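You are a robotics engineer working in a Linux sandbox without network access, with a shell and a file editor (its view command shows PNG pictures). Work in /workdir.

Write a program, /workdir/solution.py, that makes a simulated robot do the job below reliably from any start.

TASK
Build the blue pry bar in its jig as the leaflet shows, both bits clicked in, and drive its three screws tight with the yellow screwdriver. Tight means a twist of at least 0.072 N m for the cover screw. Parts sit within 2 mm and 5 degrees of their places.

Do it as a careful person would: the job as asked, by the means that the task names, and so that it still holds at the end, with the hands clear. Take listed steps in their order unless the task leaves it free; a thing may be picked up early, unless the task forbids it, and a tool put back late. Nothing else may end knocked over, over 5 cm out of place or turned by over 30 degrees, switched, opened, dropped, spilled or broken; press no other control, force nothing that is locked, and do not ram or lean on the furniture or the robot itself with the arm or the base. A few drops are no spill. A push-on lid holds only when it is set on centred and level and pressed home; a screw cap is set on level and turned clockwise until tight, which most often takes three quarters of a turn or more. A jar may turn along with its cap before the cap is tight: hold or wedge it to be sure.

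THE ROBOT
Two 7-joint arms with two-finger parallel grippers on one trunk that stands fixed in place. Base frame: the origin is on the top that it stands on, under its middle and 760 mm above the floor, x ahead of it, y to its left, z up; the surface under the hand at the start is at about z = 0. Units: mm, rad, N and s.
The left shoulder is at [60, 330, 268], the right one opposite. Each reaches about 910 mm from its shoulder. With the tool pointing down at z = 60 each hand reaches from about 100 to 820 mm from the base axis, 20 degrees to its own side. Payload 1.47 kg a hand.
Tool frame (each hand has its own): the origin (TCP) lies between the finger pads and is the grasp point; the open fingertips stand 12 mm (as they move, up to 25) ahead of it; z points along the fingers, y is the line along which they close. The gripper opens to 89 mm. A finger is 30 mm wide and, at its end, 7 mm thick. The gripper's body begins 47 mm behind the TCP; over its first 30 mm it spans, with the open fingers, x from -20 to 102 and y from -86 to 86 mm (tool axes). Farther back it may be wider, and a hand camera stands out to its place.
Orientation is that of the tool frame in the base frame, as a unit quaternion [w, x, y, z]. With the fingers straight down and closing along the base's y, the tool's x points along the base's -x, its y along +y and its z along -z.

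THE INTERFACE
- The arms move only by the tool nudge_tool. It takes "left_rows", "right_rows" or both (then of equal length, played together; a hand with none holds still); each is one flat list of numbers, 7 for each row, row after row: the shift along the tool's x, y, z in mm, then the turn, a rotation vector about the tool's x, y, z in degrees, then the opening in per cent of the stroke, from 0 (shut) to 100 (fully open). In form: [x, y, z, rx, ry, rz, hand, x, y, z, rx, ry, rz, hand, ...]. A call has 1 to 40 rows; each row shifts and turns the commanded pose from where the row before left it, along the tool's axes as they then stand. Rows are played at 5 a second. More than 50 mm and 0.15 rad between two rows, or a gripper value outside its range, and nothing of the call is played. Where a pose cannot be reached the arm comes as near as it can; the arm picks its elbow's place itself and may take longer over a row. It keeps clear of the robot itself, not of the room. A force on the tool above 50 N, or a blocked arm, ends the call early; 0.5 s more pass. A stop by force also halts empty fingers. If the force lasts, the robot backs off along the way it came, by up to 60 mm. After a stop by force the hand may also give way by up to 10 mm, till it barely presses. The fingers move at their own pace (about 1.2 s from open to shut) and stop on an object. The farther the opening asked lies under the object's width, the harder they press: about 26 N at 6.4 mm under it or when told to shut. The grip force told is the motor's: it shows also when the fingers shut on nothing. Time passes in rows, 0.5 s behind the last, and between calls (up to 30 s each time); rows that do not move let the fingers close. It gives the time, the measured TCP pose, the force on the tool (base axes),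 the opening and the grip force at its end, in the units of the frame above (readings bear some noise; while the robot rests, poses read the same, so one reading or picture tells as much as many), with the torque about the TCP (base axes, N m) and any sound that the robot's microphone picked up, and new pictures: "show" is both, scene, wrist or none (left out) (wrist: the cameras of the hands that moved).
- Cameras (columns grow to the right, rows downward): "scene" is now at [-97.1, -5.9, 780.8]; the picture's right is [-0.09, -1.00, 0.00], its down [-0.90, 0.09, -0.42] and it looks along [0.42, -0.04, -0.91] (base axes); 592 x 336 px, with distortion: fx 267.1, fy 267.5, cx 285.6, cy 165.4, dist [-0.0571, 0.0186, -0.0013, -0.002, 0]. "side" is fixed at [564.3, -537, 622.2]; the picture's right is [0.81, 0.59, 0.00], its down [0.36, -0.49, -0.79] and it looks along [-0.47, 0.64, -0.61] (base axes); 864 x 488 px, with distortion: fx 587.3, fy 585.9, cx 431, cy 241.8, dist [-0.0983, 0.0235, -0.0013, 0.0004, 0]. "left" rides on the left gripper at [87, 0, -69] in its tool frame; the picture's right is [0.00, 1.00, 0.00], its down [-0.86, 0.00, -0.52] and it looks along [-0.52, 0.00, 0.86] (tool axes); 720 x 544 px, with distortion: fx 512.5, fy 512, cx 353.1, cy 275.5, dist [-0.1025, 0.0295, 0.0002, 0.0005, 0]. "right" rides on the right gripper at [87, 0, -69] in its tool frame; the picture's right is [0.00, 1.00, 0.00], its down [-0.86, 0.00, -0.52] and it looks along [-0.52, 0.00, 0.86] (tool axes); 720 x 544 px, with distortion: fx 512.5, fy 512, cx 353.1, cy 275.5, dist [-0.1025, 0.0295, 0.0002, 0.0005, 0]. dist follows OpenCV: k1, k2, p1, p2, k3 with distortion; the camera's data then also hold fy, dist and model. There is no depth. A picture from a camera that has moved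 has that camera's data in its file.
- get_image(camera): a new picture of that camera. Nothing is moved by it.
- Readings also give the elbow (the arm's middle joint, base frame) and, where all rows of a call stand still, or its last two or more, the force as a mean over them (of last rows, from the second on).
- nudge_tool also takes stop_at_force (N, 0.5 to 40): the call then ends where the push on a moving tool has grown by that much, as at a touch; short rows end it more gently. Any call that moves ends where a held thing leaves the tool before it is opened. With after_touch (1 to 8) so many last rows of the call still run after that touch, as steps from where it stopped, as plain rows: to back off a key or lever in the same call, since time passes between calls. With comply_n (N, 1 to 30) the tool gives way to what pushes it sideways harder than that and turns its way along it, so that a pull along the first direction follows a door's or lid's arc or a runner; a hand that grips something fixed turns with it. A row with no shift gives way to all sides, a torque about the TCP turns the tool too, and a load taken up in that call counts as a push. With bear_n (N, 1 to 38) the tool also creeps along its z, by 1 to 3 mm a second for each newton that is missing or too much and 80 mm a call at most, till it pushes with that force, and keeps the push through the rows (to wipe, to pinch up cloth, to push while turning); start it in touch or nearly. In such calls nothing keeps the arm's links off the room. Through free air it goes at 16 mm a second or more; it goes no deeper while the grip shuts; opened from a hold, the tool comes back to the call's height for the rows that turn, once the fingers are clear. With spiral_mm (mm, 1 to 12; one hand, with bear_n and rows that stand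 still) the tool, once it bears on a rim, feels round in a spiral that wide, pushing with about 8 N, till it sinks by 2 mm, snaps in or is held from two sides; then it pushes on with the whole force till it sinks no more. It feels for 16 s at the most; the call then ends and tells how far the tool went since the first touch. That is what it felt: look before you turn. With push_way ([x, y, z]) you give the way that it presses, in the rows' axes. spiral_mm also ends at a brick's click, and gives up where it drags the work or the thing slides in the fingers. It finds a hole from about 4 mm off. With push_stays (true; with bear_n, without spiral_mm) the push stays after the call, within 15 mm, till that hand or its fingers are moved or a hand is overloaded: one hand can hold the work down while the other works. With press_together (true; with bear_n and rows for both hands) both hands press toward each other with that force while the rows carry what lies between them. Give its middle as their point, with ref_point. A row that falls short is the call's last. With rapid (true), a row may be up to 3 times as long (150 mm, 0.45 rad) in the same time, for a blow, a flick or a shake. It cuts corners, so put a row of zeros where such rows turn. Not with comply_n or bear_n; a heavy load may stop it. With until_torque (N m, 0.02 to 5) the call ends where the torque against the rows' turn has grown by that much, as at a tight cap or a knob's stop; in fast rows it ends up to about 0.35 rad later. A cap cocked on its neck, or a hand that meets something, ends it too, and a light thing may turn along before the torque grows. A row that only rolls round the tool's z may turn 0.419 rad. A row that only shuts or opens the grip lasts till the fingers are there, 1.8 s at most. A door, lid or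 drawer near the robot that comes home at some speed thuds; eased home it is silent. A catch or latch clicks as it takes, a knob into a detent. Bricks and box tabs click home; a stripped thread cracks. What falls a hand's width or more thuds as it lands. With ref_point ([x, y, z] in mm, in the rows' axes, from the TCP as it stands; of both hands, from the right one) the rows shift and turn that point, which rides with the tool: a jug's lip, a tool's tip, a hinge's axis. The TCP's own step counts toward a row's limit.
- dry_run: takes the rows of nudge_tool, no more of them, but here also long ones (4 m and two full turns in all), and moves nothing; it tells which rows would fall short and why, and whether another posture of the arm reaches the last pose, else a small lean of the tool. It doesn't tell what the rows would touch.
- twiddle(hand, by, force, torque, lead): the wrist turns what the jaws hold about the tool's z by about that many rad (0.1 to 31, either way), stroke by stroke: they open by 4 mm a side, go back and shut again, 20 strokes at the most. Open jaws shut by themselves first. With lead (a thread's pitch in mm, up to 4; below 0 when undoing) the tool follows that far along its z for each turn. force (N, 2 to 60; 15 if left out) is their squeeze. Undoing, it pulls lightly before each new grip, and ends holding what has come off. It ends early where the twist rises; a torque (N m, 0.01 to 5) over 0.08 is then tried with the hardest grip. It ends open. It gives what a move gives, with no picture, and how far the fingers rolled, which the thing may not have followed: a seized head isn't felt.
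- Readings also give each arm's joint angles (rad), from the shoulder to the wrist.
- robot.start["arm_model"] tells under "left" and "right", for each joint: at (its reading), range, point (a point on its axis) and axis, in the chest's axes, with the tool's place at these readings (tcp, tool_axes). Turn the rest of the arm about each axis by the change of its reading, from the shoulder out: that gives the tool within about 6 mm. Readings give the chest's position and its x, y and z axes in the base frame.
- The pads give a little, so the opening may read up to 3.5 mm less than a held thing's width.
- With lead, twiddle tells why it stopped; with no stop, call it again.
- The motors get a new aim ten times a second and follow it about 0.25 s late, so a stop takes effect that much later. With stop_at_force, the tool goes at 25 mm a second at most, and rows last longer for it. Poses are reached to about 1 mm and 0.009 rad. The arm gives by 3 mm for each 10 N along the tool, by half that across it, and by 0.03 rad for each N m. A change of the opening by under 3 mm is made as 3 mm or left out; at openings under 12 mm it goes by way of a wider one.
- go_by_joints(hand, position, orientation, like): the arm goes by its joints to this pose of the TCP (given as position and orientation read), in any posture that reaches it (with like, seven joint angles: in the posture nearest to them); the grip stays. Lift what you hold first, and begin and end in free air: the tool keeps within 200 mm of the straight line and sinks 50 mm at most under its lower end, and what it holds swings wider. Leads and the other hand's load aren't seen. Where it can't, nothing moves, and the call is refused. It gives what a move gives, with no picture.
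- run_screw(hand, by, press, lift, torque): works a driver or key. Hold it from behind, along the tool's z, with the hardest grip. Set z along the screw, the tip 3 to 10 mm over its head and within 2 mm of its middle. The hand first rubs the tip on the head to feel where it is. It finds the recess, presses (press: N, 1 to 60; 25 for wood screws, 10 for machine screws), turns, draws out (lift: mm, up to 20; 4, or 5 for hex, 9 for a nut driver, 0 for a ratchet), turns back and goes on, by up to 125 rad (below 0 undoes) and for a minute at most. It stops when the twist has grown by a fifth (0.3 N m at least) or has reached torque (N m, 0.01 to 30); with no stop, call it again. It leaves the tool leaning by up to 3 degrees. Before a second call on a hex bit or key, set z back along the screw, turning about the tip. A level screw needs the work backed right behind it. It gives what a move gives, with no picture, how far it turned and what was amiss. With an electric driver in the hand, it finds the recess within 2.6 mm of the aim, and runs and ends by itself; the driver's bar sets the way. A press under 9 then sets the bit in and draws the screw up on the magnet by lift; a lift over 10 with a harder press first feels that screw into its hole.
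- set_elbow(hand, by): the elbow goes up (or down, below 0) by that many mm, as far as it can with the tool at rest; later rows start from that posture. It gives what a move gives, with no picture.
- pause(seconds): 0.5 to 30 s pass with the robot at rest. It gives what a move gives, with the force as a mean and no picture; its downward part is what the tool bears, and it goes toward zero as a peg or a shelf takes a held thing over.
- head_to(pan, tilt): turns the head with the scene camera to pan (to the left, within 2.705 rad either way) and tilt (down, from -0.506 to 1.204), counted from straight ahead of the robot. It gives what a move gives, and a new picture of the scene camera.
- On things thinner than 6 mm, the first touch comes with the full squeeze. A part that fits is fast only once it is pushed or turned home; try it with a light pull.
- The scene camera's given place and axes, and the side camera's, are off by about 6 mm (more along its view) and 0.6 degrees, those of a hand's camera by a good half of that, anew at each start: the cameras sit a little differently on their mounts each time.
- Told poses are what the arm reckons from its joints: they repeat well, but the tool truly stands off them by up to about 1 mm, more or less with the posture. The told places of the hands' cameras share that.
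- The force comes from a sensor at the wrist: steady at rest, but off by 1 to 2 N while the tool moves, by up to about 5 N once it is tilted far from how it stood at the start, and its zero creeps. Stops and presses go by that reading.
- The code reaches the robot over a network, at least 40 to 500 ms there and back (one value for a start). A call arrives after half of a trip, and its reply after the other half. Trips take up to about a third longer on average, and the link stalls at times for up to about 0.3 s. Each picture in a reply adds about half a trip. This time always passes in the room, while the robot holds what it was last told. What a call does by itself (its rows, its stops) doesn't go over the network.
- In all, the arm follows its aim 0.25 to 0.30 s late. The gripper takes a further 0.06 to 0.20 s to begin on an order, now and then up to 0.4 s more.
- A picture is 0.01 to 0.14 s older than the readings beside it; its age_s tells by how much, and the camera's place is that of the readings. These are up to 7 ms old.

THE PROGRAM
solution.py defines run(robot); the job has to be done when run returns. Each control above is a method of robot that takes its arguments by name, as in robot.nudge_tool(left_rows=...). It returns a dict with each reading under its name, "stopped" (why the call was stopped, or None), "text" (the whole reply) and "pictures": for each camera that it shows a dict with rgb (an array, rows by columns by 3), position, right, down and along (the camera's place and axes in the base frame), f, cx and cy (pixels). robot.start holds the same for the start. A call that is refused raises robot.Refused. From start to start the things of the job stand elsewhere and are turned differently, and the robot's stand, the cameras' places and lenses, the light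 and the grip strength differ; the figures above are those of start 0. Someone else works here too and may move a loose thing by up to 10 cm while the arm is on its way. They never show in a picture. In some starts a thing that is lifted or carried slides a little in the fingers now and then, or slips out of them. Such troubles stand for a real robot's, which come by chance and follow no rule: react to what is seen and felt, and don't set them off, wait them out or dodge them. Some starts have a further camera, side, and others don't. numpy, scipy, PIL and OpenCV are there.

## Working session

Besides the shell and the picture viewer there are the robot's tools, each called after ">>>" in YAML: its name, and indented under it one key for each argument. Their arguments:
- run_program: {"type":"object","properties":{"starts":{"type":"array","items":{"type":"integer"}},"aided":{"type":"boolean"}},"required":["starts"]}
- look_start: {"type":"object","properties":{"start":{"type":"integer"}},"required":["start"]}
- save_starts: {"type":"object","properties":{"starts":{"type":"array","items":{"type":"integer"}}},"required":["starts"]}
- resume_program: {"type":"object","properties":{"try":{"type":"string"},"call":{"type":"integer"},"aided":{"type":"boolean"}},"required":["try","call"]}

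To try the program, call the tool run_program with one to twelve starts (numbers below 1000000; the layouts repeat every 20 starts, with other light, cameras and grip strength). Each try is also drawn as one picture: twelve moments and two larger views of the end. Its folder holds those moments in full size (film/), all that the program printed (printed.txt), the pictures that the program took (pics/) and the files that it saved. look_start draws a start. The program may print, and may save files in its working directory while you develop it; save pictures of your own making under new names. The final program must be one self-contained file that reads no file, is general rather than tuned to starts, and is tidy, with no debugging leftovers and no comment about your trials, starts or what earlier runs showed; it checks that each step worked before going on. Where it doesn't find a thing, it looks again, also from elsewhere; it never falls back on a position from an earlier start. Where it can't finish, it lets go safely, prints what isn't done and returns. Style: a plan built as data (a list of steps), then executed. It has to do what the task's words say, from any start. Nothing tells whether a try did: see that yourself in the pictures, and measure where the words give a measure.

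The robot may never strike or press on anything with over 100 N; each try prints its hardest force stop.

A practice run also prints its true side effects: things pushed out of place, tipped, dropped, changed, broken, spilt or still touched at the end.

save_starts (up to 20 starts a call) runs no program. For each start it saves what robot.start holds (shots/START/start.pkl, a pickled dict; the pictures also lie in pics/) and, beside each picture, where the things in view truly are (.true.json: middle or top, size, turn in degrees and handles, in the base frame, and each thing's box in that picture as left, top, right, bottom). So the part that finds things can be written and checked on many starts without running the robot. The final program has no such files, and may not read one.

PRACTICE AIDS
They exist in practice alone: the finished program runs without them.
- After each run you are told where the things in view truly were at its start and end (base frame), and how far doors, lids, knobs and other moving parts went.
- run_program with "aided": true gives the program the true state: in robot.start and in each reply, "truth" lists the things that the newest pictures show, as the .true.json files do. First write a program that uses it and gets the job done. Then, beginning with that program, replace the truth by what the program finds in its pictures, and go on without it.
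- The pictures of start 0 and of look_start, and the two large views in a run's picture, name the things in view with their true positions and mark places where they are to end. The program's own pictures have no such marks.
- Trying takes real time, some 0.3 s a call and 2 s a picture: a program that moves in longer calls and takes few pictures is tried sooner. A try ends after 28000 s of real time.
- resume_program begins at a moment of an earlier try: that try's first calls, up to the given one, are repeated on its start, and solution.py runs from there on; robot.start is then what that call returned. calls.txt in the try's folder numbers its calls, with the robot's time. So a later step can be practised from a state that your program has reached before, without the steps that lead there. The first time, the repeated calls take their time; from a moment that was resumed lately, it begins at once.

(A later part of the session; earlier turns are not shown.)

```bash
cd /workdir; sed -n 540,760p dev/m_job.py
```

```text
        hand.go(raised(goal, 25), raised(goal, 8))
        need(hand.feel(raised(goal, -1), 3.5) < 3.5, f'a finger met something at the {name}')
        hand.grip(0)
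        dbg('  regrip', hand.gap, inv(goal) @ hand.at)
        start = hand.at
        if hand.gap > 3:
            hand.land(pose(by * seat[:3, 0]) @ hand.at, np.zeros(3), .3)
        dbg('  shifted', by, hand.gap, (hand.at - start)[:3, 3] @ seat[:3, :3])
        hand.let_go(8)
        hand.go(raised(hand.aim, 20), step=7)

    def press_bit(self, name):
        """Presses on the bit with the shut fingertips; says whether it clicked."""
        hand = self.hand
        top = self.seat(name) @ pose((-2, 0, 3.2 + finger_reach(0)))
        goal = pose(top[:3, 3], self.grasp_at(name, top)[:3, :3])
        hand.opening = 0
        hand.go(raised(goal, 25))
        hand.grip(0)
        hand.go(raised(goal, 4))
        for force in (15, 26):
            hand.feel(raised(goal, -CLICK_DEPTH - 2 - .4 * force), force)
            clicked = 'snap' in hand.reply['text']
            dbg('  press', hand.force, inv(goal) @ hand.at, hand.reply['stopped'], clicked)
            if clicked:
                break
        hand.go(raised(goal, 25), step=8)
        return clicked

    def click(self, name):
        """Centres the bit on its pocket and presses it home."""
        for _ in range(4):
            off = self.bit_offset(name) - BIT_AIM
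            dbg('  offset', off)
            if -.8 < off < .55:
                break
            self.shift_bit(name, -off)
        if not self.press_bit(name):
            self.shift_bit(name, -1.2)
            need(self.press_bit(name), f'the {name} does not click in')
        self.built[name] = inv(self.jig) @ raised(self.seat(name), -CLICK_DEPTH)

    # ---- things that have fallen

    def neighbours(self, name, views, T):
        """The other loose things around T, as (shape, pose)."""
        kinds = {part.kind for other, part in PARTS.items() if other not in (name, *self.built)} | {'screwdriver'} - {name}
        reach = {kind: 90 + LOOSE[kind].length / 2 for kind in sorted(kinds)}
        return [(SHAPES[kind], U) for kind in reach
                for score, U in self.sighted(kind, views, around(T, reach[kind]))[:3 if kind == 'screw' else 1] if score > .7]

    def ground(self, things=(), T=None):
        """The jig, the board and these things, less any at T."""
        taken = [carry(self.jig @ U, (0, 0, z)) for name, U in self.built.items() if 'screw' in name for z in (6, 12, 18)]
        return Ground([(self.assembly(), self.jig), (SHAPES['board'], self.board)]
                      + [(shape, U) for shape, U in things if norm((T - U)[:3, 3]) > 9], self.right.leaflet - 12, taken)

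    def fits_seat(self, name, hand, held):
        """The part's pose in this hand if the arm can bring it to its seat so, else None."""
        turns = (0, 180) if PARTS[name].kind == 'screw' else (0,)
        held = max((held @ flat(0, 0, 0, a) for a in turns), key=lambda H: hand.room(self.seat(name) @ inv(H)))
        return held if hand.room(self.seat(name) @ inv(held)) > 0 else None

    def best_grip(self, name, T, ground, looked=None):
        """The surest grip that leads to the seat soonest, as (merit, hand, grip); looked is the tool's pose for the last picture."""
        part = PARTS.get(name)
        shape = LOOSE[kind_of(name)]
        ranked = []
        for grip in grips(shape, T, part, ground):
            held = inv(grip.tool) @ grip.thing
            off = abs((held @ shape.middle)[0, 3])
            worth = (3 * min(grip.bite, 2.5) + grip.margin / 2 - angle(grip.tool[:3, 2], -UP) / 10 - 6 * off / (20 + shape.length / 4)
                     + 12 * (grip.usual or part is not None and second_grasp(part, held, grip.width) is not None))
            ranked.append((worth, grip, held))

        def merit(hand, worth, grip, held):
            room = hand.room(grip.tool, raised(grip.tool, 50))
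            seen = looked is not None and hand is self.hand and angle(looked[:3, 1], grip.tool[:3, 1]) < 25
            return (worth + min(room, 0) * 9 + min(room, 20) / 5 + (hand is self.hand) + 2 * seen - 7 * self.failures(name, hand, grip.tool)
                    - 10 * (grip.usual and self.fits_seat(name, hand, held) is None) - 30 * hand.glare)

        best, hand, grip = max(((merit(hand, *way), hand, way[1]) for hand in self.free_hands() for way in ranked),
                               key=lambda m: m[0], default=(-np.inf, None, None))
        dbg('  grip', len(ranked), hand and hand.name, best, *(grip[1:] if grip else ()))
        return best, hand, grip

    def sweep(self, shape, T, ground):
        """Pushes the thing toward open ground with the shut fingers; gives the push, or None if there is no way."""
        hand = self.hand

        def merit(way):
            worth, start, push = way
            return (worth + 9 * min(hand.room(start, pose(push) @ start), 0) - angle(start[:3, 0], hand.aim[:3, 0]) / 60
                    - 5 * self.failures('sweep', hand, start))

        ways = [(worth, start @ flat(0, 0, 0, a), push) for worth, start, push in strokes(shape, T, ground) for a in (0, 180)]
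        worth, start, push = max(ways, key=merit, default=(0, None, None))
        dbg('  sweep', len(ways), worth, start, push)
        if start is None or hand.room(start) < -3:
            return None
        self.tried.append(('sweep', hand, start))
        hand.opening = 0
        hand.go(*self.travel(raised(start, 22), CARRY))
        hand.grip(0)
        if hand.feel(start, 3) < 2.5:
            hand.feel(pose(push) @ raised(hand.aim, .3), 8)
        push = (hand.at - start)[:3, 3] * (1, 1, 0)
        dbg('  swept', push, hand.at[2, 3] - start[2, 3], hand.force)
        hand.go(raised(hand.aim, 25), step=8)
        return push

    def look_closely(self, shape, T, yaw):
        """Three pictures of the thing at T, with the hand turned alike for all."""
        hand, small = self.hand, shape.length < 60
        over = pose((*carry(T, shape.middle[:3, 3])[:2], TRAVEL - 10 if small else 160), pointing_down(yaw))
        sides = [over @ pose((x, y, 0)) for x in ((-45, 0) if small else (10, 50)) for y in (-40, 40)]
        hand.opening = STROKE
        places = sorted(sides, key=lambda P: hand.room(P) < 5)[:2] + [over]
        return [hand.look(*self.travel(P, CARRY)) for P in places if hand.room(P) > -10]

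    def trace(self, name):
        """Finds the thing however it lies and brings a hand over it; gives the way to grip it."""
        kind = kind_of(name)
        shape = LOOSE[kind]
        self.use(self.right)
        views, self.surveyed = self.survey([view.tool for view in self.earlier[0]]), []
        self.board = find_board(views, BENCH)[1]
        for view, earlier in zip(views, self.earlier[0]):
            favour_new(view, earlier, shape.spots[0][0])
        found = rummage(views, shape, (BENCH[0], self.right.leaflet - 12, *BENCH[2:]), self.ground())
        dbg(kind, 'rummaged', *sum(found[:4], ()))
        T = self.likeliest('fallen ' + kind, found)
        things, looked, centred = self.neighbours(name, views, T), None, False
        for _ in range(8):
            ground = self.ground(things, T)
            merit, hand, grip = self.best_grip(name, T, ground, looked)
            push = self.sweep(shape, T, ground) if looked is not None and merit < 4 + 3 * self.fumbles else None
            if push is not None:
                T, hand, yaw, self.fumbles = pose(.8 * push) @ T, self.hand, heading(self.hand.aim[:3, :3]), 0
            elif merit < -20:
                hand, yaw = max(product(self.free_hands(), range(0, 360, 45)),
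                                key=lambda w: min(w[0].room(pose((*T[:2, 3], CARRY), pointing_down(w[1]))), 30)
                                - 30 * (looked is not None and angle(looked[:3, 1], pointing_down(w[1])[:, 1]) < 60))
            elif looked is not None and hand is self.hand and angle(looked[:3, 1], grip.tool[:3, 1]) < 25 and centred:
                self.missed.pop()
                return grip
            else:
                yaw = heading(grip.tool[:3, :3])
            self.use(hand)
            views = self.look_closely(shape, T, yaw)
            need(views, f'the {name} lies out of reach')
            looked = views[-1].tool
            self.board, self.jig = (adjusted(views, *thing) for thing in ((SHAPES['board'], self.board), (self.assembly(), self.jig)))
            found = rummage(views, shape, around(T @ shape.middle, shape.length / 2 + 12), self.ground(things, T))
            dbg('  close', *sum(found[:3], ()))
            score, centred, T = found[0][0], apart(found[0][1] @ shape.middle, T @ shape.middle) < 25, found[0][1]
            if score < .2:
                self.doubts[name], self.earlier = 1, self.earlier[::-1]
                raise Trouble(f'the {name} is not in sight')
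        raise Trouble(f'the {name} lies where the fingers cannot take it')

    def put_aside(self):
        """Lays the part that the working hand holds on the board, as nearly level as the hand can tilt it."""
        hand = self.hand
        shape = LOOSE[kind_of(hand.load)]
        along = (hand.held @ shape.middle)[:3, 0]
        up = unit(np.cross(along, np.cross((.02, 0, -1), along))) if shape.round else hand.held[:3, 2]
        tilted = pose(R=FLIP @ turn(unit(np.cross(up, -UP)) * min(angle(up, -UP), 24 + 12 * max(0, up[0]))))
        M = tilted @ hand.held @ shape.middle
        y, rest = (-21, 16) if hand.load in PLATES else (-4, 8)
        z = max(rest - carry(tilted @ hand.held, shape.points)[:, 2].min(),
                8 - carry(tilted, fingers(hand.gap + 8).corners)[:, 2].min())
        goals = [levelled(at_height(self.board, 0)) @ flat(-6, y, z, a - bearing(M[:3, 0])) @ pose(M[:3, 3] * (-1, -1, 0)) @ tilted
                 for a in (0, 180)]
        self.lay_down(max(goals, key=hand.room) @ hand.held)

    def pick_fallen(self, name):
        """Picks the thing up however it lies; gives the grip."""
        grip = self.trace(name)
        hand = self.hand
        self.tried.append((name, hand, grip.tool))
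        self.fumbles += 1
        hand.opening = grip.width + grip.margin
        hand.go(*self.travel(grip.tool @ pose((0, 0, -45)), CARRY))
        try:
            self.pick_up(name, grip.thing, grip.tool, grip.width, grip.margin, grip.grounded)
        finally:
            hand.source = None
        self.fumbles = 0
        return grip

    def retrieve(self, name):
        """Gets a part that lies anyhow into a hand as its seat needs it, by way of the other hand or of the board."""
        part = PARTS[name]
        for _ in range(4):
            grip = self.pick_fallen(name)
            grasp = second_grasp(part, self.hand.held, grip.width)
            if grasp is not None:
                def room(G):
                    fits = self.fits_seat(name, self.other(self.hand), inv(G)) is not None
                    return min(self.meeting(self.hand, G)[0], 10) + 10 * fits
                self.hand_over(max((grasp @ flat(0, 0, 0, a) for a in (0, 180)), key=room), part.width, 8)
            held = self.fits_seat(name, self.hand, self.hand.held) if grip.usual or grasp is not None else None
            if held is not None:
                self.hand.held = held
                return
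            self.put_aside()
        raise Trouble(f'the {name} does not come to lie the right way')

    # ---- handing over

    def meeting(self, giver, grasp):
        """The giver's pose at which both hands lean toward the thing, each from its own side."""
        K = giver.held @ grasp
        spread = angle(K[:3, 2], UP)
        poses = [pose(R=pointing_down(yaw * giver.side, -spread / 2) @ rot('z', -side))
                 for yaw in (80, 90, 100) for side in ([bearing(K[:3, 2])] if spread < 165 else (0, 180))]
        poses = [pose(MEETING - carry(G, K[:3, 3] / 2)) @ G for G in poses]
        return max(((min(giver.room(G), self.other(giver).room(G @ K)), G) for G in poses), key=lambda m: m[0])

    def hand_over(self, grasp, width=DRIVER_WIDTH, margin=28):
```

```bash
cd /workdir; cat dev/m_head.py dev/m_motion.py dev/m_grasp.py
```

```text
import copy
from collections import Counter, namedtuple
from functools import lru_cache
from itertools import product

import cv2
import numpy as np
from scipy.spatial import ConvexHull
from scipy.spatial.transform import Rotation


# ---------------------------------------------------------------- poses (4 x 4 matrices; mm and degrees)

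def rot(axis, degrees):
    return Rotation.from_euler(axis, degrees, degrees=True).as_matrix()


def turn(vector):
    """The rotation matrix of a rotation vector in degrees."""
    return Rotation.from_rotvec(np.array(vector, float), degrees=True).as_matrix()


def turn_of(R):
    return Rotation.from_matrix(R).as_rotvec(degrees=True)


def pose(p=(0, 0, 0), R=None):
    T = np.eye(4)
    T[:3, 3] = p
    if R is not None:
        T[:3, :3] = R
    return T


def flat(x, y, z, yaw=0.):
    return pose((x, y, z), rot('z', yaw))


def inv(T):
    return pose(-T[:3, :3].T @ T[:3, 3], T[:3, :3].T)


def carry(T, points):
    return np.asarray(points, float) @ T[:3, :3].T + T[:3, 3]


def raised(T, dz):
    return pose((0, 0, dz)) @ T


def norm(v):
    return np.linalg.norm(v, axis=-1)


def unit(v):
    v = np.asarray(v, float)
    return v / np.maximum(norm(v), 1e-9)[..., None]


def wrap(degrees):
    return (degrees + 180.) % 360. - 180.


def bearing(v):
    return float(np.degrees(np.arctan2(v[1], v[0])))


def angle(a, b):
    return float(np.degrees(np.arccos(np.clip(unit(a) @ unit(b), -1, 1))))


def steps(reach, step):
    """Evenly spaced values from -reach to reach, 0 among them."""
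    n = int(np.ceil(reach / step))
    return np.arange(-n, n + 1) * float(step)


UP = np.array([0., 0., 1.])


# ---------------------------------------------------------------- moving a hand

class Trouble(Exception):
    """A step did not work."""


FLIP = np.diag([1., -1., -1.])
SHOULDERS = {'left': np.array([60., 330., 268.]), 'right': np.array([60., -330., 268.])}
MOUNT = pose((87, 0, -69), rot('y', -31.17) @ rot('z', 90))
STROKE = 88.9
HAND_CORNERS = [(x, side * y, z) for x, y, z in ((-15, 25, 25), (15, 25, 25), (-20, 86, -47), (20, 86, -47), (102, 25, -47))
                for side in (-1, 1)]
NEARBY = sorted(offsets((60, 6), (60, 6), None, None, None, None)[:, :3], key=norm)
LANDING = np.diag([.35] * 3 + [.13] * 3) ** 2


def pointing_down(yaw, lean=0.):
    """Tool axes with the camera toward yaw; lean swings the fingers toward that side."""
    return rot('z', yaw) @ rot('y', -lean) @ FLIP


def heading(R):
    """The yaw of pointing_down that is nearest to these tool axes."""
    _, _, z, w = Rotation.from_matrix(R @ FLIP).as_quat()
    return wrap(np.degrees(2 * np.arctan2(z, w)))


class Hand:
    """One arm. Rows count from the commanded pose, which is not told, so it is kept here as aim.

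    load names the thing in its fingers, held is that thing's pose in the tool frame, source the pose it lay at.
    """

    def __init__(self, robot, name):
        self.robot, self.name, self.shoulder = robot, name, SHOULDERS[name]
        self.side = 1 if name == 'left' else -1
        self.mount, self.tint, self.glare, self.opening = MOUNT, None, 0., STROKE
        self.load = self.held = self.source = None
        self.parked, self.leaflet = False, np.inf
        self.read(robot.start)
        self.reset()

    def read(self, reply):
        w, x, y, z = reply[self.name + '_orientation']
        self.at = pose(reply[self.name + '_position'], Rotation.from_quat([x, y, z, w]).as_matrix())
        self.gap = reply[self.name + '_finger_gap']
        self.force = np.array(reply[self.name + '_wrist_force'])
        self.joints = np.array(reply[self.name + '_joint angles'])
        self.reply = reply

    def radius(self, p):
        return float(norm((p - self.shoulder)[:2]))

    def station(self, way, radius, z):
        """The pose, fingers down, at this bearing toward the hand's own side and this radius from its shoulder."""
        return flat(*self.shoulder[:2], z, way * self.side) @ pose((radius, 0, 0), FLIP)

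    def twist(self, T):
        """How far the camera's side is turned from pointing away from the shoulder."""
        return wrap(heading(T[:3, :3]) - bearing(T[:3, 3] - self.shoulder))

    def room(self, *poses):
        """About how many mm the arm has to spare at the worst of these poses."""
        spare = []
        for T in poses:
            tcp, body, wrist, camera = carry(T, [(0, 0, 0), (0, 0, -130), (0, 0, -247), (102, 0, -69)])
            x, _, z = carry(T, HAND_CORNERS).T
            other = (body - self.shoulder * (1, -1, 1))[:2]
            spare += [self.radius(body) - np.interp(tcp[2], (45, 105, 210), (194, 178, 154)),
                      self.radius(wrist) - np.interp(wrist[2], (190, 290, 457), (215, 185, 150)),
                      norm(other) - np.interp(abs(other[1]), (15, 70), (169, 144)) - np.interp(tcp[2], (105, 210), (0, 28)),
                      (self.leaflet + .72 * z - x).min(),
                      min(norm((camera - self.shoulder * (1, y, 1))[:2]) for y in (-1, 1)) - 110,
                      norm(camera[:2]) - 100, norm(body[:2]) - 125, 715 - self.radius(wrist), 2 * (168 - abs(self.twist(T))),
                      640 - np.hypot(self.radius(wrist) - 76, wrist[2] - self.shoulder[2]), wrist[2] - 120]
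        return float(min(spare))

    def eased(self, T):
        """T, shifted over the bench no farther than it takes to leave the arm some room."""
        return next((pose(shift) @ T for shift in NEARBY if self.room(pose(shift) @ T) > 2), T)

    def posture(self, T):
        """Joint angles near those that reach T with the elbow up."""
        out = T[:3, 3] - 247 * T[:3, 2] - self.shoulder
        r, z = norm(out[:2]) - 76, out[2]
        d = np.clip(np.hypot(r, z), 150, 640)
        lift = np.pi / 2 - np.arctan2(z, r) - np.arccos((297.7 ** 2 + d * d - 351.2 ** 2) / (2 * 297.7 * d)) - .177
        bend = np.arccos((d * d - 297.7 ** 2 - 351.2 ** 2) / (2 * 297.7 * 351.2)) + .4
        roll = np.radians(np.clip(self.twist(T), -170, 170))
        return [float(a) for a in (-self.side * np.radians(bearing(out)), lift, 0, bend, 0, np.pi - lift - bend, self.side * roll)]

    def path(self, A, B, step=45., swing=8.):
        """Poses on the straight way from A to B, turning the way round that the wrist allows."""
        ends = [bearing(T[:3, 3] - self.shoulder) + self.twist(T) for T in (A, B)]
        if abs(ends[1] - ends[0]) > 345:
            ends[1] = ends[0] + wrap(ends[1] - ends[0])
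        first, last = (rot('z', -h) @ T[:3, :3] for h, T in zip(ends, (A, B)))
        tilt, shift = turn_of(last @ first.T), B[:3, 3] - A[:3, 3]
        n = int(np.ceil(max(1, norm(shift) / step, (abs(ends[1] - ends[0]) + norm(tilt)) / swing)))
        return [pose(A[:3, 3] + shift * t, rot('z', ends[0] + (ends[1] - ends[0]) * t) @ turn(tilt * t) @ first)
                for t in np.arange(1, n + 1) / n]

    def rows(self, start, poses):
        rows = []
        for T in poses:
            D = inv(start) @ T
            rows += [*D[:3, 3], *turn_of(D[:3, :3]), 100 * self.opening / STROKE]
            start = T
        return {self.name + '_rows': [float(v) for v in rows]}

    def play(self, poses, free=True, **options):
        """Plays up to 40 poses and says whether the last was reached; free means that nothing is touched."""
        start, goal = self.aim, poses[-1]
        self.read(self.robot.nudge_tool(**self.rows(start, poses), **options))
        stopped = self.reply['stopped'] or 'out of reach' in self.reply['text']
        if stopped:
            way = unit(goal[:3, 3] - start[:3, 3])
            goal = pose(way * ((self.at - goal)[:3, 3] @ way)) @ goal
            self.doubt[:3, :3] += 2 * np.outer(way, way)
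        self.follow(goal, free and not stopped)
        if 'now the measured' in self.reply['text']:
            self.reset()
        return not stopped

    def follow(self, goal, weigh):
        """Takes goal as the new aim; a Kalman filter mends it from where the tool came to rest."""
        shift = (goal - self.aim)[:3, 3]
        F = np.eye(6)
        F[:3, 3:] = np.radians(np.cross(np.eye(3), shift)).T
        self.aim, self.doubt = goal, F @ self.doubt @ F.T + LANDING / 300
        miss = np.r_[(self.at - goal)[:3, 3], turn_of(self.at[:3, :3] @ goal[:3, :3].T)]
        if norm(miss[:3]) > 3 or norm(miss[3:]) > 1.5:
            self.reset()
        elif weigh and norm(shift) > 1:
            gain = self.doubt @ np.linalg.inv(self.doubt + LANDING)
            self.doubt = self.doubt - gain @ self.doubt
            mend = gain @ miss
            self.aim = pose(goal[:3, 3] + mend[:3], turn(mend[3:]) @ goal[:3, :3])

    def reset(self):
        self.aim, self.doubt = self.at, 2 * LANDING

    def go(self, *goals, step=45., swing=8., **options):
        """Goes through these poses in straight lines."""
        poses = []
        for goal in goals:
            poses += self.path(poses[-1] if poses else self.aim, goal, step, swing)
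        poses.append(poses[-1])
        while poses:
            part, poses = poses[:40], poses[40:]
            if not self.play(part, **({} if poses else options)):
                raise Trouble(f'the {self.name} hand stopped short: {self.reply["stopped"] or "out of reach"}')

    def feel(self, goal, force, step=1.2):
        """Goes slowly toward goal until it touches something; gives how many mm short it came to rest."""
        shift = goal[:3, 3] - self.aim[:3, 3]
        self.play(self.path(self.aim, goal, max(step, norm(shift) / 38)) + [goal], False, stop_at_force=force)
        return float((goal - self.at)[:3, 3] @ unit(shift))

    def land(self, goal, point, within):
        """Rises a little and comes down again, till this point of the tool is so near its place at goal."""
        for _ in range(8):
            miss = (carry(goal, point) - carry(self.at, point)) * (1, 1, 0)
            if norm(miss) < within:
                return
            aim = pose(.7 * miss) @ self.aim
            self.go(raised(aim, 2), aim)

    def swing_to(self, T):
        """Goes to T by the joints, elbow up; for high, free air only."""
        x, y, z, w = Rotation.from_matrix(T[:3, :3]).as_quat()
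        self.read(self.robot.go_by_joints(hand=self.name, position=[float(v) for v in T[:3, 3]],
                                          orientation=[float(v) for v in (w, x, y, z)], like=self.posture(T)))
        self.reset()

    def unwind(self):
        """Rolls the wrist half way back from wherever a turn has left it."""
        roll = self.side * np.degrees(self.joints[6]) / 2
        self.play([self.aim @ pose(R=rot('z', roll * t)) for t in (.2, .4, .6, .8, 1, 1)])

    def grip(self, opening):
        self.opening = opening
        self.play([self.aim] * 2, False)

    def let_go(self, margin):
        self.grip(min(self.gap + margin, STROKE))
        self.load = None

    def view(self):
        return View(self.reply['pictures'][self.name], self.at, self.gap, self.mount, self.tint)

    def look(self, *goals):
        self.go(*goals or [self.aim], show='wrist')
        return self.view()


# ---------------------------------------------------------------- gripping a thing that lies anyhow

Grip = namedtuple('Grip', 'thing tool width margin bite usual grounded')
FINGER_RIM = np.array([(x, 0, 0) for x in steps(15, 1.5)] + [(x, 0, z) for x in (-15, 15) for z in np.arange(-30, 0, 1.5)])


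def squared(shape, T, y):
    """The pose of a round thing, turned about its axis till its y is nearest to this direction."""
    axis, y = shape.middle[:3, 0], y @ T[:3, :3]
    return T @ pose(R=turn(shape.round * axis * bearing((y[1], np.cross((0, 1, 0), y) @ axis))))


@lru_cache
def hand_points(width, margin):
    """Points that the hand takes up as it shuts on this width, from so much wider; the origin is at the fingertips."""
    xs = np.linspace(-1, 1, 13) * (14 + margin / 3)
    profile = [(y, z) for z, thick in ((0, 7), (-8, 13.5), (-20, 13.5), (-36, 30)) for y in np.linspace(1.5, thick + margin / 1.5, 7)]
    return np.array([(x, side * (width / 2 + y), z) for x in xs for y, z in profile for side in (-1, 1)]
                    + [(x, y, -66) for x in range(-20, 105, 10) for y in range(-85, 86, 10)])


def between_pads(shape, T):
    """For the thing at T in the fingertips' frame: how deep the pads take it, and its least and greatest y there."""
    points = carry(T, shape.points)
    x, y, z = points[(abs(points[:, 0]) < 15) & ((points[:, 2] < 0) | (not shape.round))].T
    if not len(x):
        return -np.inf, 0, 0
    deep = np.minimum(14.5 - abs(x), -1.5 - z)
    return min(deep[abs(y - side) < .25].max() for side in (y.min(), y.max())), y.min(), y.max()


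def fingertip_poses(shape, T, part):
    """Where the fingertips might go, as (the thing's pose, theirs, whether the part is usually held so)."""
    M = T @ shape.middle
    yaws = bearing(M[:3, 0]) + np.arange(0, 360, 90 if abs(M[2, 0]) < .8 else 30)
    step = max(1, shape.length / 25)
    for yaw in yaws:
        S = squared(shape, T, pointing_down(yaw + 180)[:, 1])
        for lean in (-15, 0, 20, 40):
            for x in steps(15 + shape.length / 3, step):
                F = pose(M[:3, 3], pointing_down(yaw, lean)) @ pose((x, 0, 0))
                points = carry(inv(F) @ T, shape.points)
                zs = points[abs(points[:, 0]) < 15, 2]
                for z in {min(zs.min() + 7, zs.max() + 2), zs.max() + 2} if len(zs) else ():
                    yield S, F @ pose((0, 0, z)), False
        if part and S[2, 2] > .75 and (part.kind == 'screw' or yaw == yaws[0]):
            for x in np.arange(*part.span, step):
                for flip in (0, 180):
                    yield S, S @ pose((x, 0, part.hold[1]), pointing_down(flip)), True


def grips(shape, T, part, ground):
    """Each way to grip the thing at T with the hand clear of the ground."""
    over = ground.clearance(carry(T, shape.points))
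    T = raised(T, -over * (abs(over) < 1.5))
    for S, F, usual in fingertip_poses(shape, T, part):
        bite, low, high = between_pads(shape, inv(F) @ T)
        if bite < .3 or high - low > 62:
            continue
        F = F @ pose((0, (low + high) / 2, 0))
        for margin in (12, 6):
            back = np.r_[0:5:.5, 5:12, 12:30:3]
            blocked = ground.clearance(carry(F, hand_points(round(high - low), margin)) - back[:, None, None] * F[:3, 2]) < 0
            if blocked[-1]:
                continue
            back = back[back > back[blocked].max(initial=-1)][0]
            bite, first, last = between_pads(shape, raised(inv(F) @ T, back))
            if bite > .3 and last - first > high - low - 5:
                tool = F @ pose((0, 0, -max(0, back - 1) - finger_reach(last - first)))
                yield Grip(S, tool, last - first, margin, bite, usual, back > 0 and bite < 3)


def second_grasp(part, held, width):
    """The usual grasp, moved clear of the fingers that have the part on its side or upside down; else None."""
    screw = part.kind == 'screw'
    if 'bit' in part.kind or angle(held[:3, 2], -UP) < (65 if screw else 100):
        return None
    x, _, z = carry(inv(held), FINGER_RIM + finger_reach(width) * UP).T
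    xs, depth = np.arange(*part.span), part.hold[1] - 1.5 * screw
    clear = np.hypot((abs(x - xs[:, None]) - 15).clip(0), (depth - z).clip(0)).min(1) > (1.3 if screw else 4)
    if clear.any():
        return pose((min(xs[clear], key=lambda x: abs(x - part.hold[0])), 0, depth + finger_reach(part.width)), FLIP)


def strokes(shape, T, ground):
    """Each way for the shut fingers to push the thing toward open ground, as (worth, the tool's first pose, the push)."""
    points = carry(T, shape.points[:200])
    patch = offsets((21, 3), (21, 3), None, None, None, None)[:, :3] + points.mean(0)
    for way, length, (yaw, deep, wide) in product(range(0, 360, 15), (15, 30), ((0, 15, 7), (90, 7, 15))):
        frame, R = flat(*points.mean(0)[:2], 0, way), pointing_down(way + yaw)
        shifts = np.outer(np.linspace(0, length, 10), frame[:3, 0])[:, None]
        struck = (ground.clearance((points + shifts)[..., None, :]) < -2).any(0).mean()
        heights = ground.heights[tuple(ground.cells(patch + shifts[-1]))]
        crowded = (heights > heights[len(patch) // 2] + 2).mean()
        x, y, z = carry(inv(frame), points).T
        for side in steps(shape.length / 2 + 8, 2 + shape.length / 12):
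            ahead = abs(y - side) < wide - 2
            if ahead.any():
                start = carry(frame, (x[ahead].min() - deep - 3, side, 0))
                floor = .8 - ground.clearance(start + hand_points(0, 3) @ R.T + shifts).min()
                catch = z[ahead & (x < x[ahead].min() + 5)].max() - floor
                if catch > 1.8:
                    worth = 2 * min(catch, 5) + 5 * ahead.mean() - 20 * struck - 30 * crowded
                    yield worth, pose(start + (floor + finger_reach(0)) * UP, R), shifts[-1, 0]
```

```bash
cd /workdir; ls runs | tail -12; cat dev/short.sh dev/sum.sh dev/resume.sh dev/logwrap.py dev/call.py; cat dev/tools.py
```

```text
033_start135
033_start136
033_start137
036_start113
037_start402
037_start404
037_start410
037_start412
037_start414
037_start415
037_start418
037_start419
#!/bin/bash
# usage: short.sh RUN [from-pattern]
sed -e 's/stopped in row \([0-9]*\) ([a-z]* hand): the force on the tool changed by as much as was asked; the commanded pose now lies on the row.s line, as far along as the tool got/STOP\1/' -e 's/-0\.0\b/0/g' -e 's/\b0\.0\b/0/g' /workdir/runs/$1/dbg.txt | sed -n "/${2:-.}/,\$p" | cut -c1-${3:-170}
#!/bin/bash
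# usage: sum.sh RUNPREFIX -> troubles per step for each start
for d in /workdir/runs/$1_*; do
  echo "$(basename $d) calls=$(tail -1 $d/dbg.txt | cut -d' ' -f1) t=$(grep -o 'time_s: [0-9]*' $d/replies.txt | tail -1 | cut -d' ' -f2) last=$(grep '== step' $d/dbg.txt | tail -1 | cut -d' ' -f4)"
  awk '/== step/{s=$4} /TROUBLE|Error|rror:/{if(s!=p){printf "%s  [%s]", (p==""?"":"\n"), s; p=s}; $2=""; printf " %s;", substr($0,1,'${2:-60}')} END{if(p!="")print ""}' $d/dbg.txt | sed 's/  */ /g; s/ the / /g'
done
#!/bin/bash
# usage: resume.sh RUNDIR STEP [skip steps, comma separated] [extra file] -> builds solution.py that resumes there; prints the call number
/workdir/dev/build.sh -l m_job.py $4
python3 - "$1" "$2" "$3" <<'P'
import sys,pickle,base64
f='/workdir/runs/%s/state%02d.pkl'%(sys.argv[1],int(sys.argv[2])); b=open(f,'rb').read()
s=open('/workdir/solution.py').read().replace('RESUME = None','RESUME = %r'%base64.b64encode(b).decode()).replace('SKIP = ()','SKIP = [%s]'%sys.argv[3])
open('/workdir/solution.py','w').write(s); print('call',pickle.loads(b)['call'])
P


# ---- dev logging
import pickle as _pk, base64 as _b64, time as _time
RESUME = None
SKIP = ()
class _Log:
    def __init__(s, robot):
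        s._r = robot; s.start = robot.start; s.Refused = robot.Refused; s.n = 0; s.f = open('replies.txt', 'w')
    def __getattr__(s, name):
        fn = getattr(s._r, name)
        def call(**kw):
            s.n += 1
            brief = {k: (v if 'rows' not in k else '%d rows, last %s' % (len(v) // 7, np.round(v[-7:], 1).tolist())) for k, v in kw.items()}
            s.f.write('#%d %s %s\n' % (s.n, name, brief))
            try:
                r = fn(**kw)
            except s.Refused as e:
                s.f.write('REFUSED %s\n' % e); s.f.flush(); raise
            s.f.write(r['text'] + '\n'); s.f.flush()
            for l in r['text'].split('\n'):
                if 'heard' in l: dbg('HEARD', l)
            if r.get('pictures'):
                d = dict(r); d['pictures'] = {c: dict(p, rgb=cv2.imencode('.png', p['rgb'])[1]) for c, p in r['pictures'].items()}
                d['mounts'] = {h.name: h.mount for h in _HANDS}; d['tints'] = {h.name: h.tint for h in _HANDS}
                d['state'] = _state(_JOB[0]) if _JOB else None
                _pk.dump(d, open('v%03d.pkl' % s.n, 'wb'))
            if 'truth' in r: s.truth = r['truth'] or s.truth
            return r
        return call
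_HANDS = []; _JOB = []
_DBG = open('dbg.txt', 'w')
def dbg(*items):
    def text(v):
        if isinstance(v, np.ndarray) and v.shape == (4, 4):
            return '[%s|%s]' % (' '.join('%.1f' % x for x in v[:3, 3]), ' '.join('%.1f' % x for x in Rotation.from_matrix(v[:3, :3]).as_euler('xyz', degrees=True)))
        if isinstance(v, np.ndarray): return str(v.round(1).tolist())
        return '%.2f' % v if isinstance(v, float) else str(v)
    print('#%d' % LOG.n, *map(text, items), file=_DBG, flush=True)


def _state(job):
    d = {k: v for k, v in vars(job).items() if k not in ('left', 'right', 'robot', 'hand', 'surveyed', 'tried', 'earlier')}
    return dict(job=d, hand=job.hand and job.hand.name,
                hands={h.name: {k: v for k, v in vars(h).items() if k not in ('robot', 'reply')} for h in (job.left, job.right)})
_init0 = Hand.__init__
def _init(self, *a):
    _init0(self, *a); _HANDS.append(self)
Hand.__init__ = _init
_carry0 = carry_out
_STEP = [0]
def carry_out(job, *step):
    k = _STEP[0]; _STEP[0] += 1
    _JOB[:] = [job]
    if RESUME:
        st = _pk.loads(_b64.b64decode(RESUME))
        if k < st['step']: return None
        if k == st['step']:
            vars(job).update(st['job']); LOG.n = st['call']
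            for h in (job.left, job.right): vars(h).update(st['hands'][h.name])
            job.hand = st['hand'] and getattr(job, st['hand'])
    if k in SKIP: return None
    _pk.dump(dict(_state(job), step=k, call=LOG.n), open('state%02d.pkl' % k, 'wb'))
    dbg('== step', k, step[1:] or step[0].__name__, 'cpu %.0f' % _time.process_time())
    return _carry0(job, *step)
_run0 = run
def run(robot):
    r = _Log(robot); r.truth = robot.start.get('truth')
    globals()['LOG'] = r
    try:
        _run0(r)
    except Exception as e:
        import traceback
        dbg(traceback.format_exc()); print('CRASH', repr(e)[:200])
import sys,re
t=open('/workdir/runs/%s/replies.txt'%sys.argv[1]).read(); side=sys.argv[2]
for n in sys.argv[3:]:
    b=re.search(r'^#%s .*?(?=^#\d|\Z)'%n,t,re.S|re.M).group(0).split('\n')
    other='left' if side=='right' else 'right'
    print(b[0][:150]); print('   ',' | '.join(l.replace(side+'_','') for l in b[1:] if l and not l.startswith((other,'chest','head pan','truth')) and 'orientation' not in l and 'elbow' not in l and 'joint ang' not in l and 'picture' not in l)[:1100])
import pickle,glob,os,sys,json,time
D='/workdir/dev/'
for m in ['m_head','m_shapes','m_vision','m_find','m_fallen','m_motion','m_grasp','m_job']:
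    if os.path.exists(D+m+'.py'): exec(compile(open(D+m+'.py').read(),D+m+'.py','exec'))
MOUNT0=pose((87,0,-69),rot('y',-31.17)@rot('z',90))
def told(p):
    U,_,Vt=np.linalg.svd(np.array([p['right'],p['down'],p['along']]).T); return pose(p['position'],U@Vt)
def oldview(f,cam=None,gap=88.9):
    r=pickle.load(open(f,'rb')); p=list(r['pictures'].values())[0]
    v=View(p,told(p)@inv(MOUNT0),gap,MOUNT0,np.zeros(2))
    if cam is not None: v.camera=cam
    return v
def overlay(v,items,scale=2,crop=None,gamma=1):
    im=cv2.resize((255*(v.rgb/255.)**gamma).astype(np.uint8),None,fx=scale,fy=scale,interpolation=cv2.INTER_CUBIC); allu=[]
    for k,(S,T) in enumerate(items):
        P,Tn=v.edges(S,T,[o for j,o in enumerate(items) if j!=k])
        if not len(P): continue
        uv,n=v.normals(T,P,Tn); a,st=v.seek(uv,n,2)
        for u,ok in zip(uv,(abs(a)<1)&(st>7)):
            cv2.circle(im,tuple(int(x) for x in np.round(((u+.5)*scale-.5)*16)),18,(0,255,0) if ok else (255,0,255),-1,cv2.LINE_AA,4)
        allu.append(uv)
    if crop is not None and allu:
        u=np.vstack(allu)*scale; c=(u.min(0)+u.max(0))/2; w,h=crop
        x0=int(np.clip(c[0]-w/2,0,max(0,im.shape[1]-w))); y0=int(np.clip(c[1]-h/2,0,max(0,im.shape[0]-h))); im=im[y0:y0+h,x0:x0+w]
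    return im
def tile(ims,cols,f='/tmp/a.png'):
    h=max(i.shape[0] for i in ims); w=max(i.shape[1] for i in ims); m=np.zeros((h*((len(ims)+cols-1)//cols),w*cols,3),np.uint8)
    for k,i in enumerate(ims): m[k//cols*h:k//cols*h+i.shape[0],k%cols*w:k%cols*w+i.shape[1]]=i
    cv2.imwrite(f,m[:,:,::-1])
def label(im,t):
    im=np.ascontiguousarray(im); cv2.putText(im,t,(4,14),0,.5,(255,255,255),1,cv2.LINE_AA); return im
def show(T): return '[%s | %s]'%(' '.join('%.2f'%x for x in T[:3,3]),' '.join('%.2f'%x for x in Rotation.from_matrix(T[:3,:3]).as_euler('xyz',degrees=True)))
def runviews(d):
    out=[]
    for f in sorted(glob.glob(d+'/v*.pkl')):
        r=pickle.load(open(f,'rb'))
        for c,p in r['pictures'].items():
            if c not in('left','right'): continue
            p=dict(p,rgb=cv2.imdecode(p['rgb'],1))
            w,x,y,z=r[c+'_orientation']; T=pose(r[c+'_position'],Rotation.from_quat([x,y,z,w]).as_matrix())
            v=View(p,T,r[c+'_finger_gap'],r['mounts'][c],r.get('tints',{}).get(c,np.zeros(2))); v.hand=c; v.n=int(f[-7:-4]); v.told=told(p); v.reply=r; out.append(v)
    return out
def small(im,s): return cv2.resize(im,None,fx=s,fy=s,interpolation=cv2.INTER_AREA)
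RUNS=sorted(glob.glob('/workdir/runs/007_*'))+sorted(glob.glob('/workdir/runs/008_*'))
TN={'pry bar jig':('jig',0,0),'pry bar back plate':('back plate',0,0),'pry bar core':('core',13.5,0),'pry bar cover plate':('cover plate',0,0),'pocket clip':('clip',8.4,0),'red banded bit':('red bit',0,3.2),'green banded bit':('green bit',0,3.2),'cover screw':('screw',0,0)}
def truthposes(truth):
    out={}
    for t in truth:
        if t['name'] in TN:
            n,dx,dz=TN[t['name']]
            T=flat(*t['centre'][:2],t['foot_top_z'][0]+dz,t['yaw']+180*(n=='green bit'))@pose((-dx,0,0))
            if n=='screw': out.setdefault('screws',[]).append(T)
            else: out[n]=T
        elif t['name']=='cross screwdriver' and t['size'][0]>195:
            out['screwdriver']=flat(*t['centre'][:2],15.5,t['yaw'])@pose((-102,0,0))
    return out
def runtruth(d):
    tr=json.load(open(d+'/truth.json')); out=truthposes(tr)
    for f in sorted(glob.glob(d+'/v*.pkl')):
        o=truthposes(pickle.load(open(f,'rb')).get('truth') or [])
        for k,v in o.items():
            if k not in out or (k=='screws' and len(v)>len(out[k])): out[k]=v
    return out
def calviews(d):
    M=pickle.load(open('/workdir/dev/mounts.pkl','rb')); V=runviews(d)
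    for v in V: v.camera=v.tool@M[d,v.hand]; v.tint=tint_of([u for u in V if u.hand==v.hand][:2])
    return V
def scatter(sets,xr,yr,size=(700,600),grid=.5):
    im=np.full((size[1],size[0],3),255,np.uint8); f=lambda x,y:(int((x-xr[0])/(xr[1]-xr[0])*size[0]),int((yr[1]-y)/(yr[1]-yr[0])*size[1]))
    for x in np.arange(np.ceil(xr[0]/grid)*grid,xr[1],grid): cv2.line(im,f(x,yr[0]),f(x,yr[1]),(220,220,220)); cv2.putText(im,'%.1f'%x,f(x,yr[0]+.02),0,.4,(0,0,0))
    for y in np.arange(np.ceil(yr[0]/grid)*grid,yr[1],grid): cv2.line(im,f(xr[0],y),f(xr[1],y),(220,220,220)); cv2.putText(im,'%.1f'%y,f(xr[0],y),0,.4,(0,0,0))
    cols=[(255,0,0),(0,160,0),(0,0,255),(255,160,0),(160,0,200),(0,190,190),(120,70,0),(255,0,200),(0,0,0),(150,150,150),(140,220,0)]
    for k,(n,(x,y)) in enumerate(sets.items()):
        for a,b in zip(x,y): cv2.circle(im,f(a,b),1,cols[k%11],-1)
        cv2.putText(im,n,(40,16+15*k),0,.5,cols[k%11])
    return im

def overviews(V): return [v for v in V if v.tool[2,3]>300 and angle(v.tool[:3,2],-UP)>20][:4]
def dbg(*a): pass
def crop_at(v,p,half=(110,80),scale=3,items=(),gamma=1):
    im=overlay(v,list(items),scale,None,gamma); u=(v.project(np.array(p,float))+.5)*scale
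    return label(cv2.getRectSubPix(im,(half[0]*2*scale,half[1]*2*scale),(float(u[0]),float(u[1]))),'#%d'%v.n)
def byn(d): return {v.n:v for v in runviews('/workdir/runs/'+d)}
```

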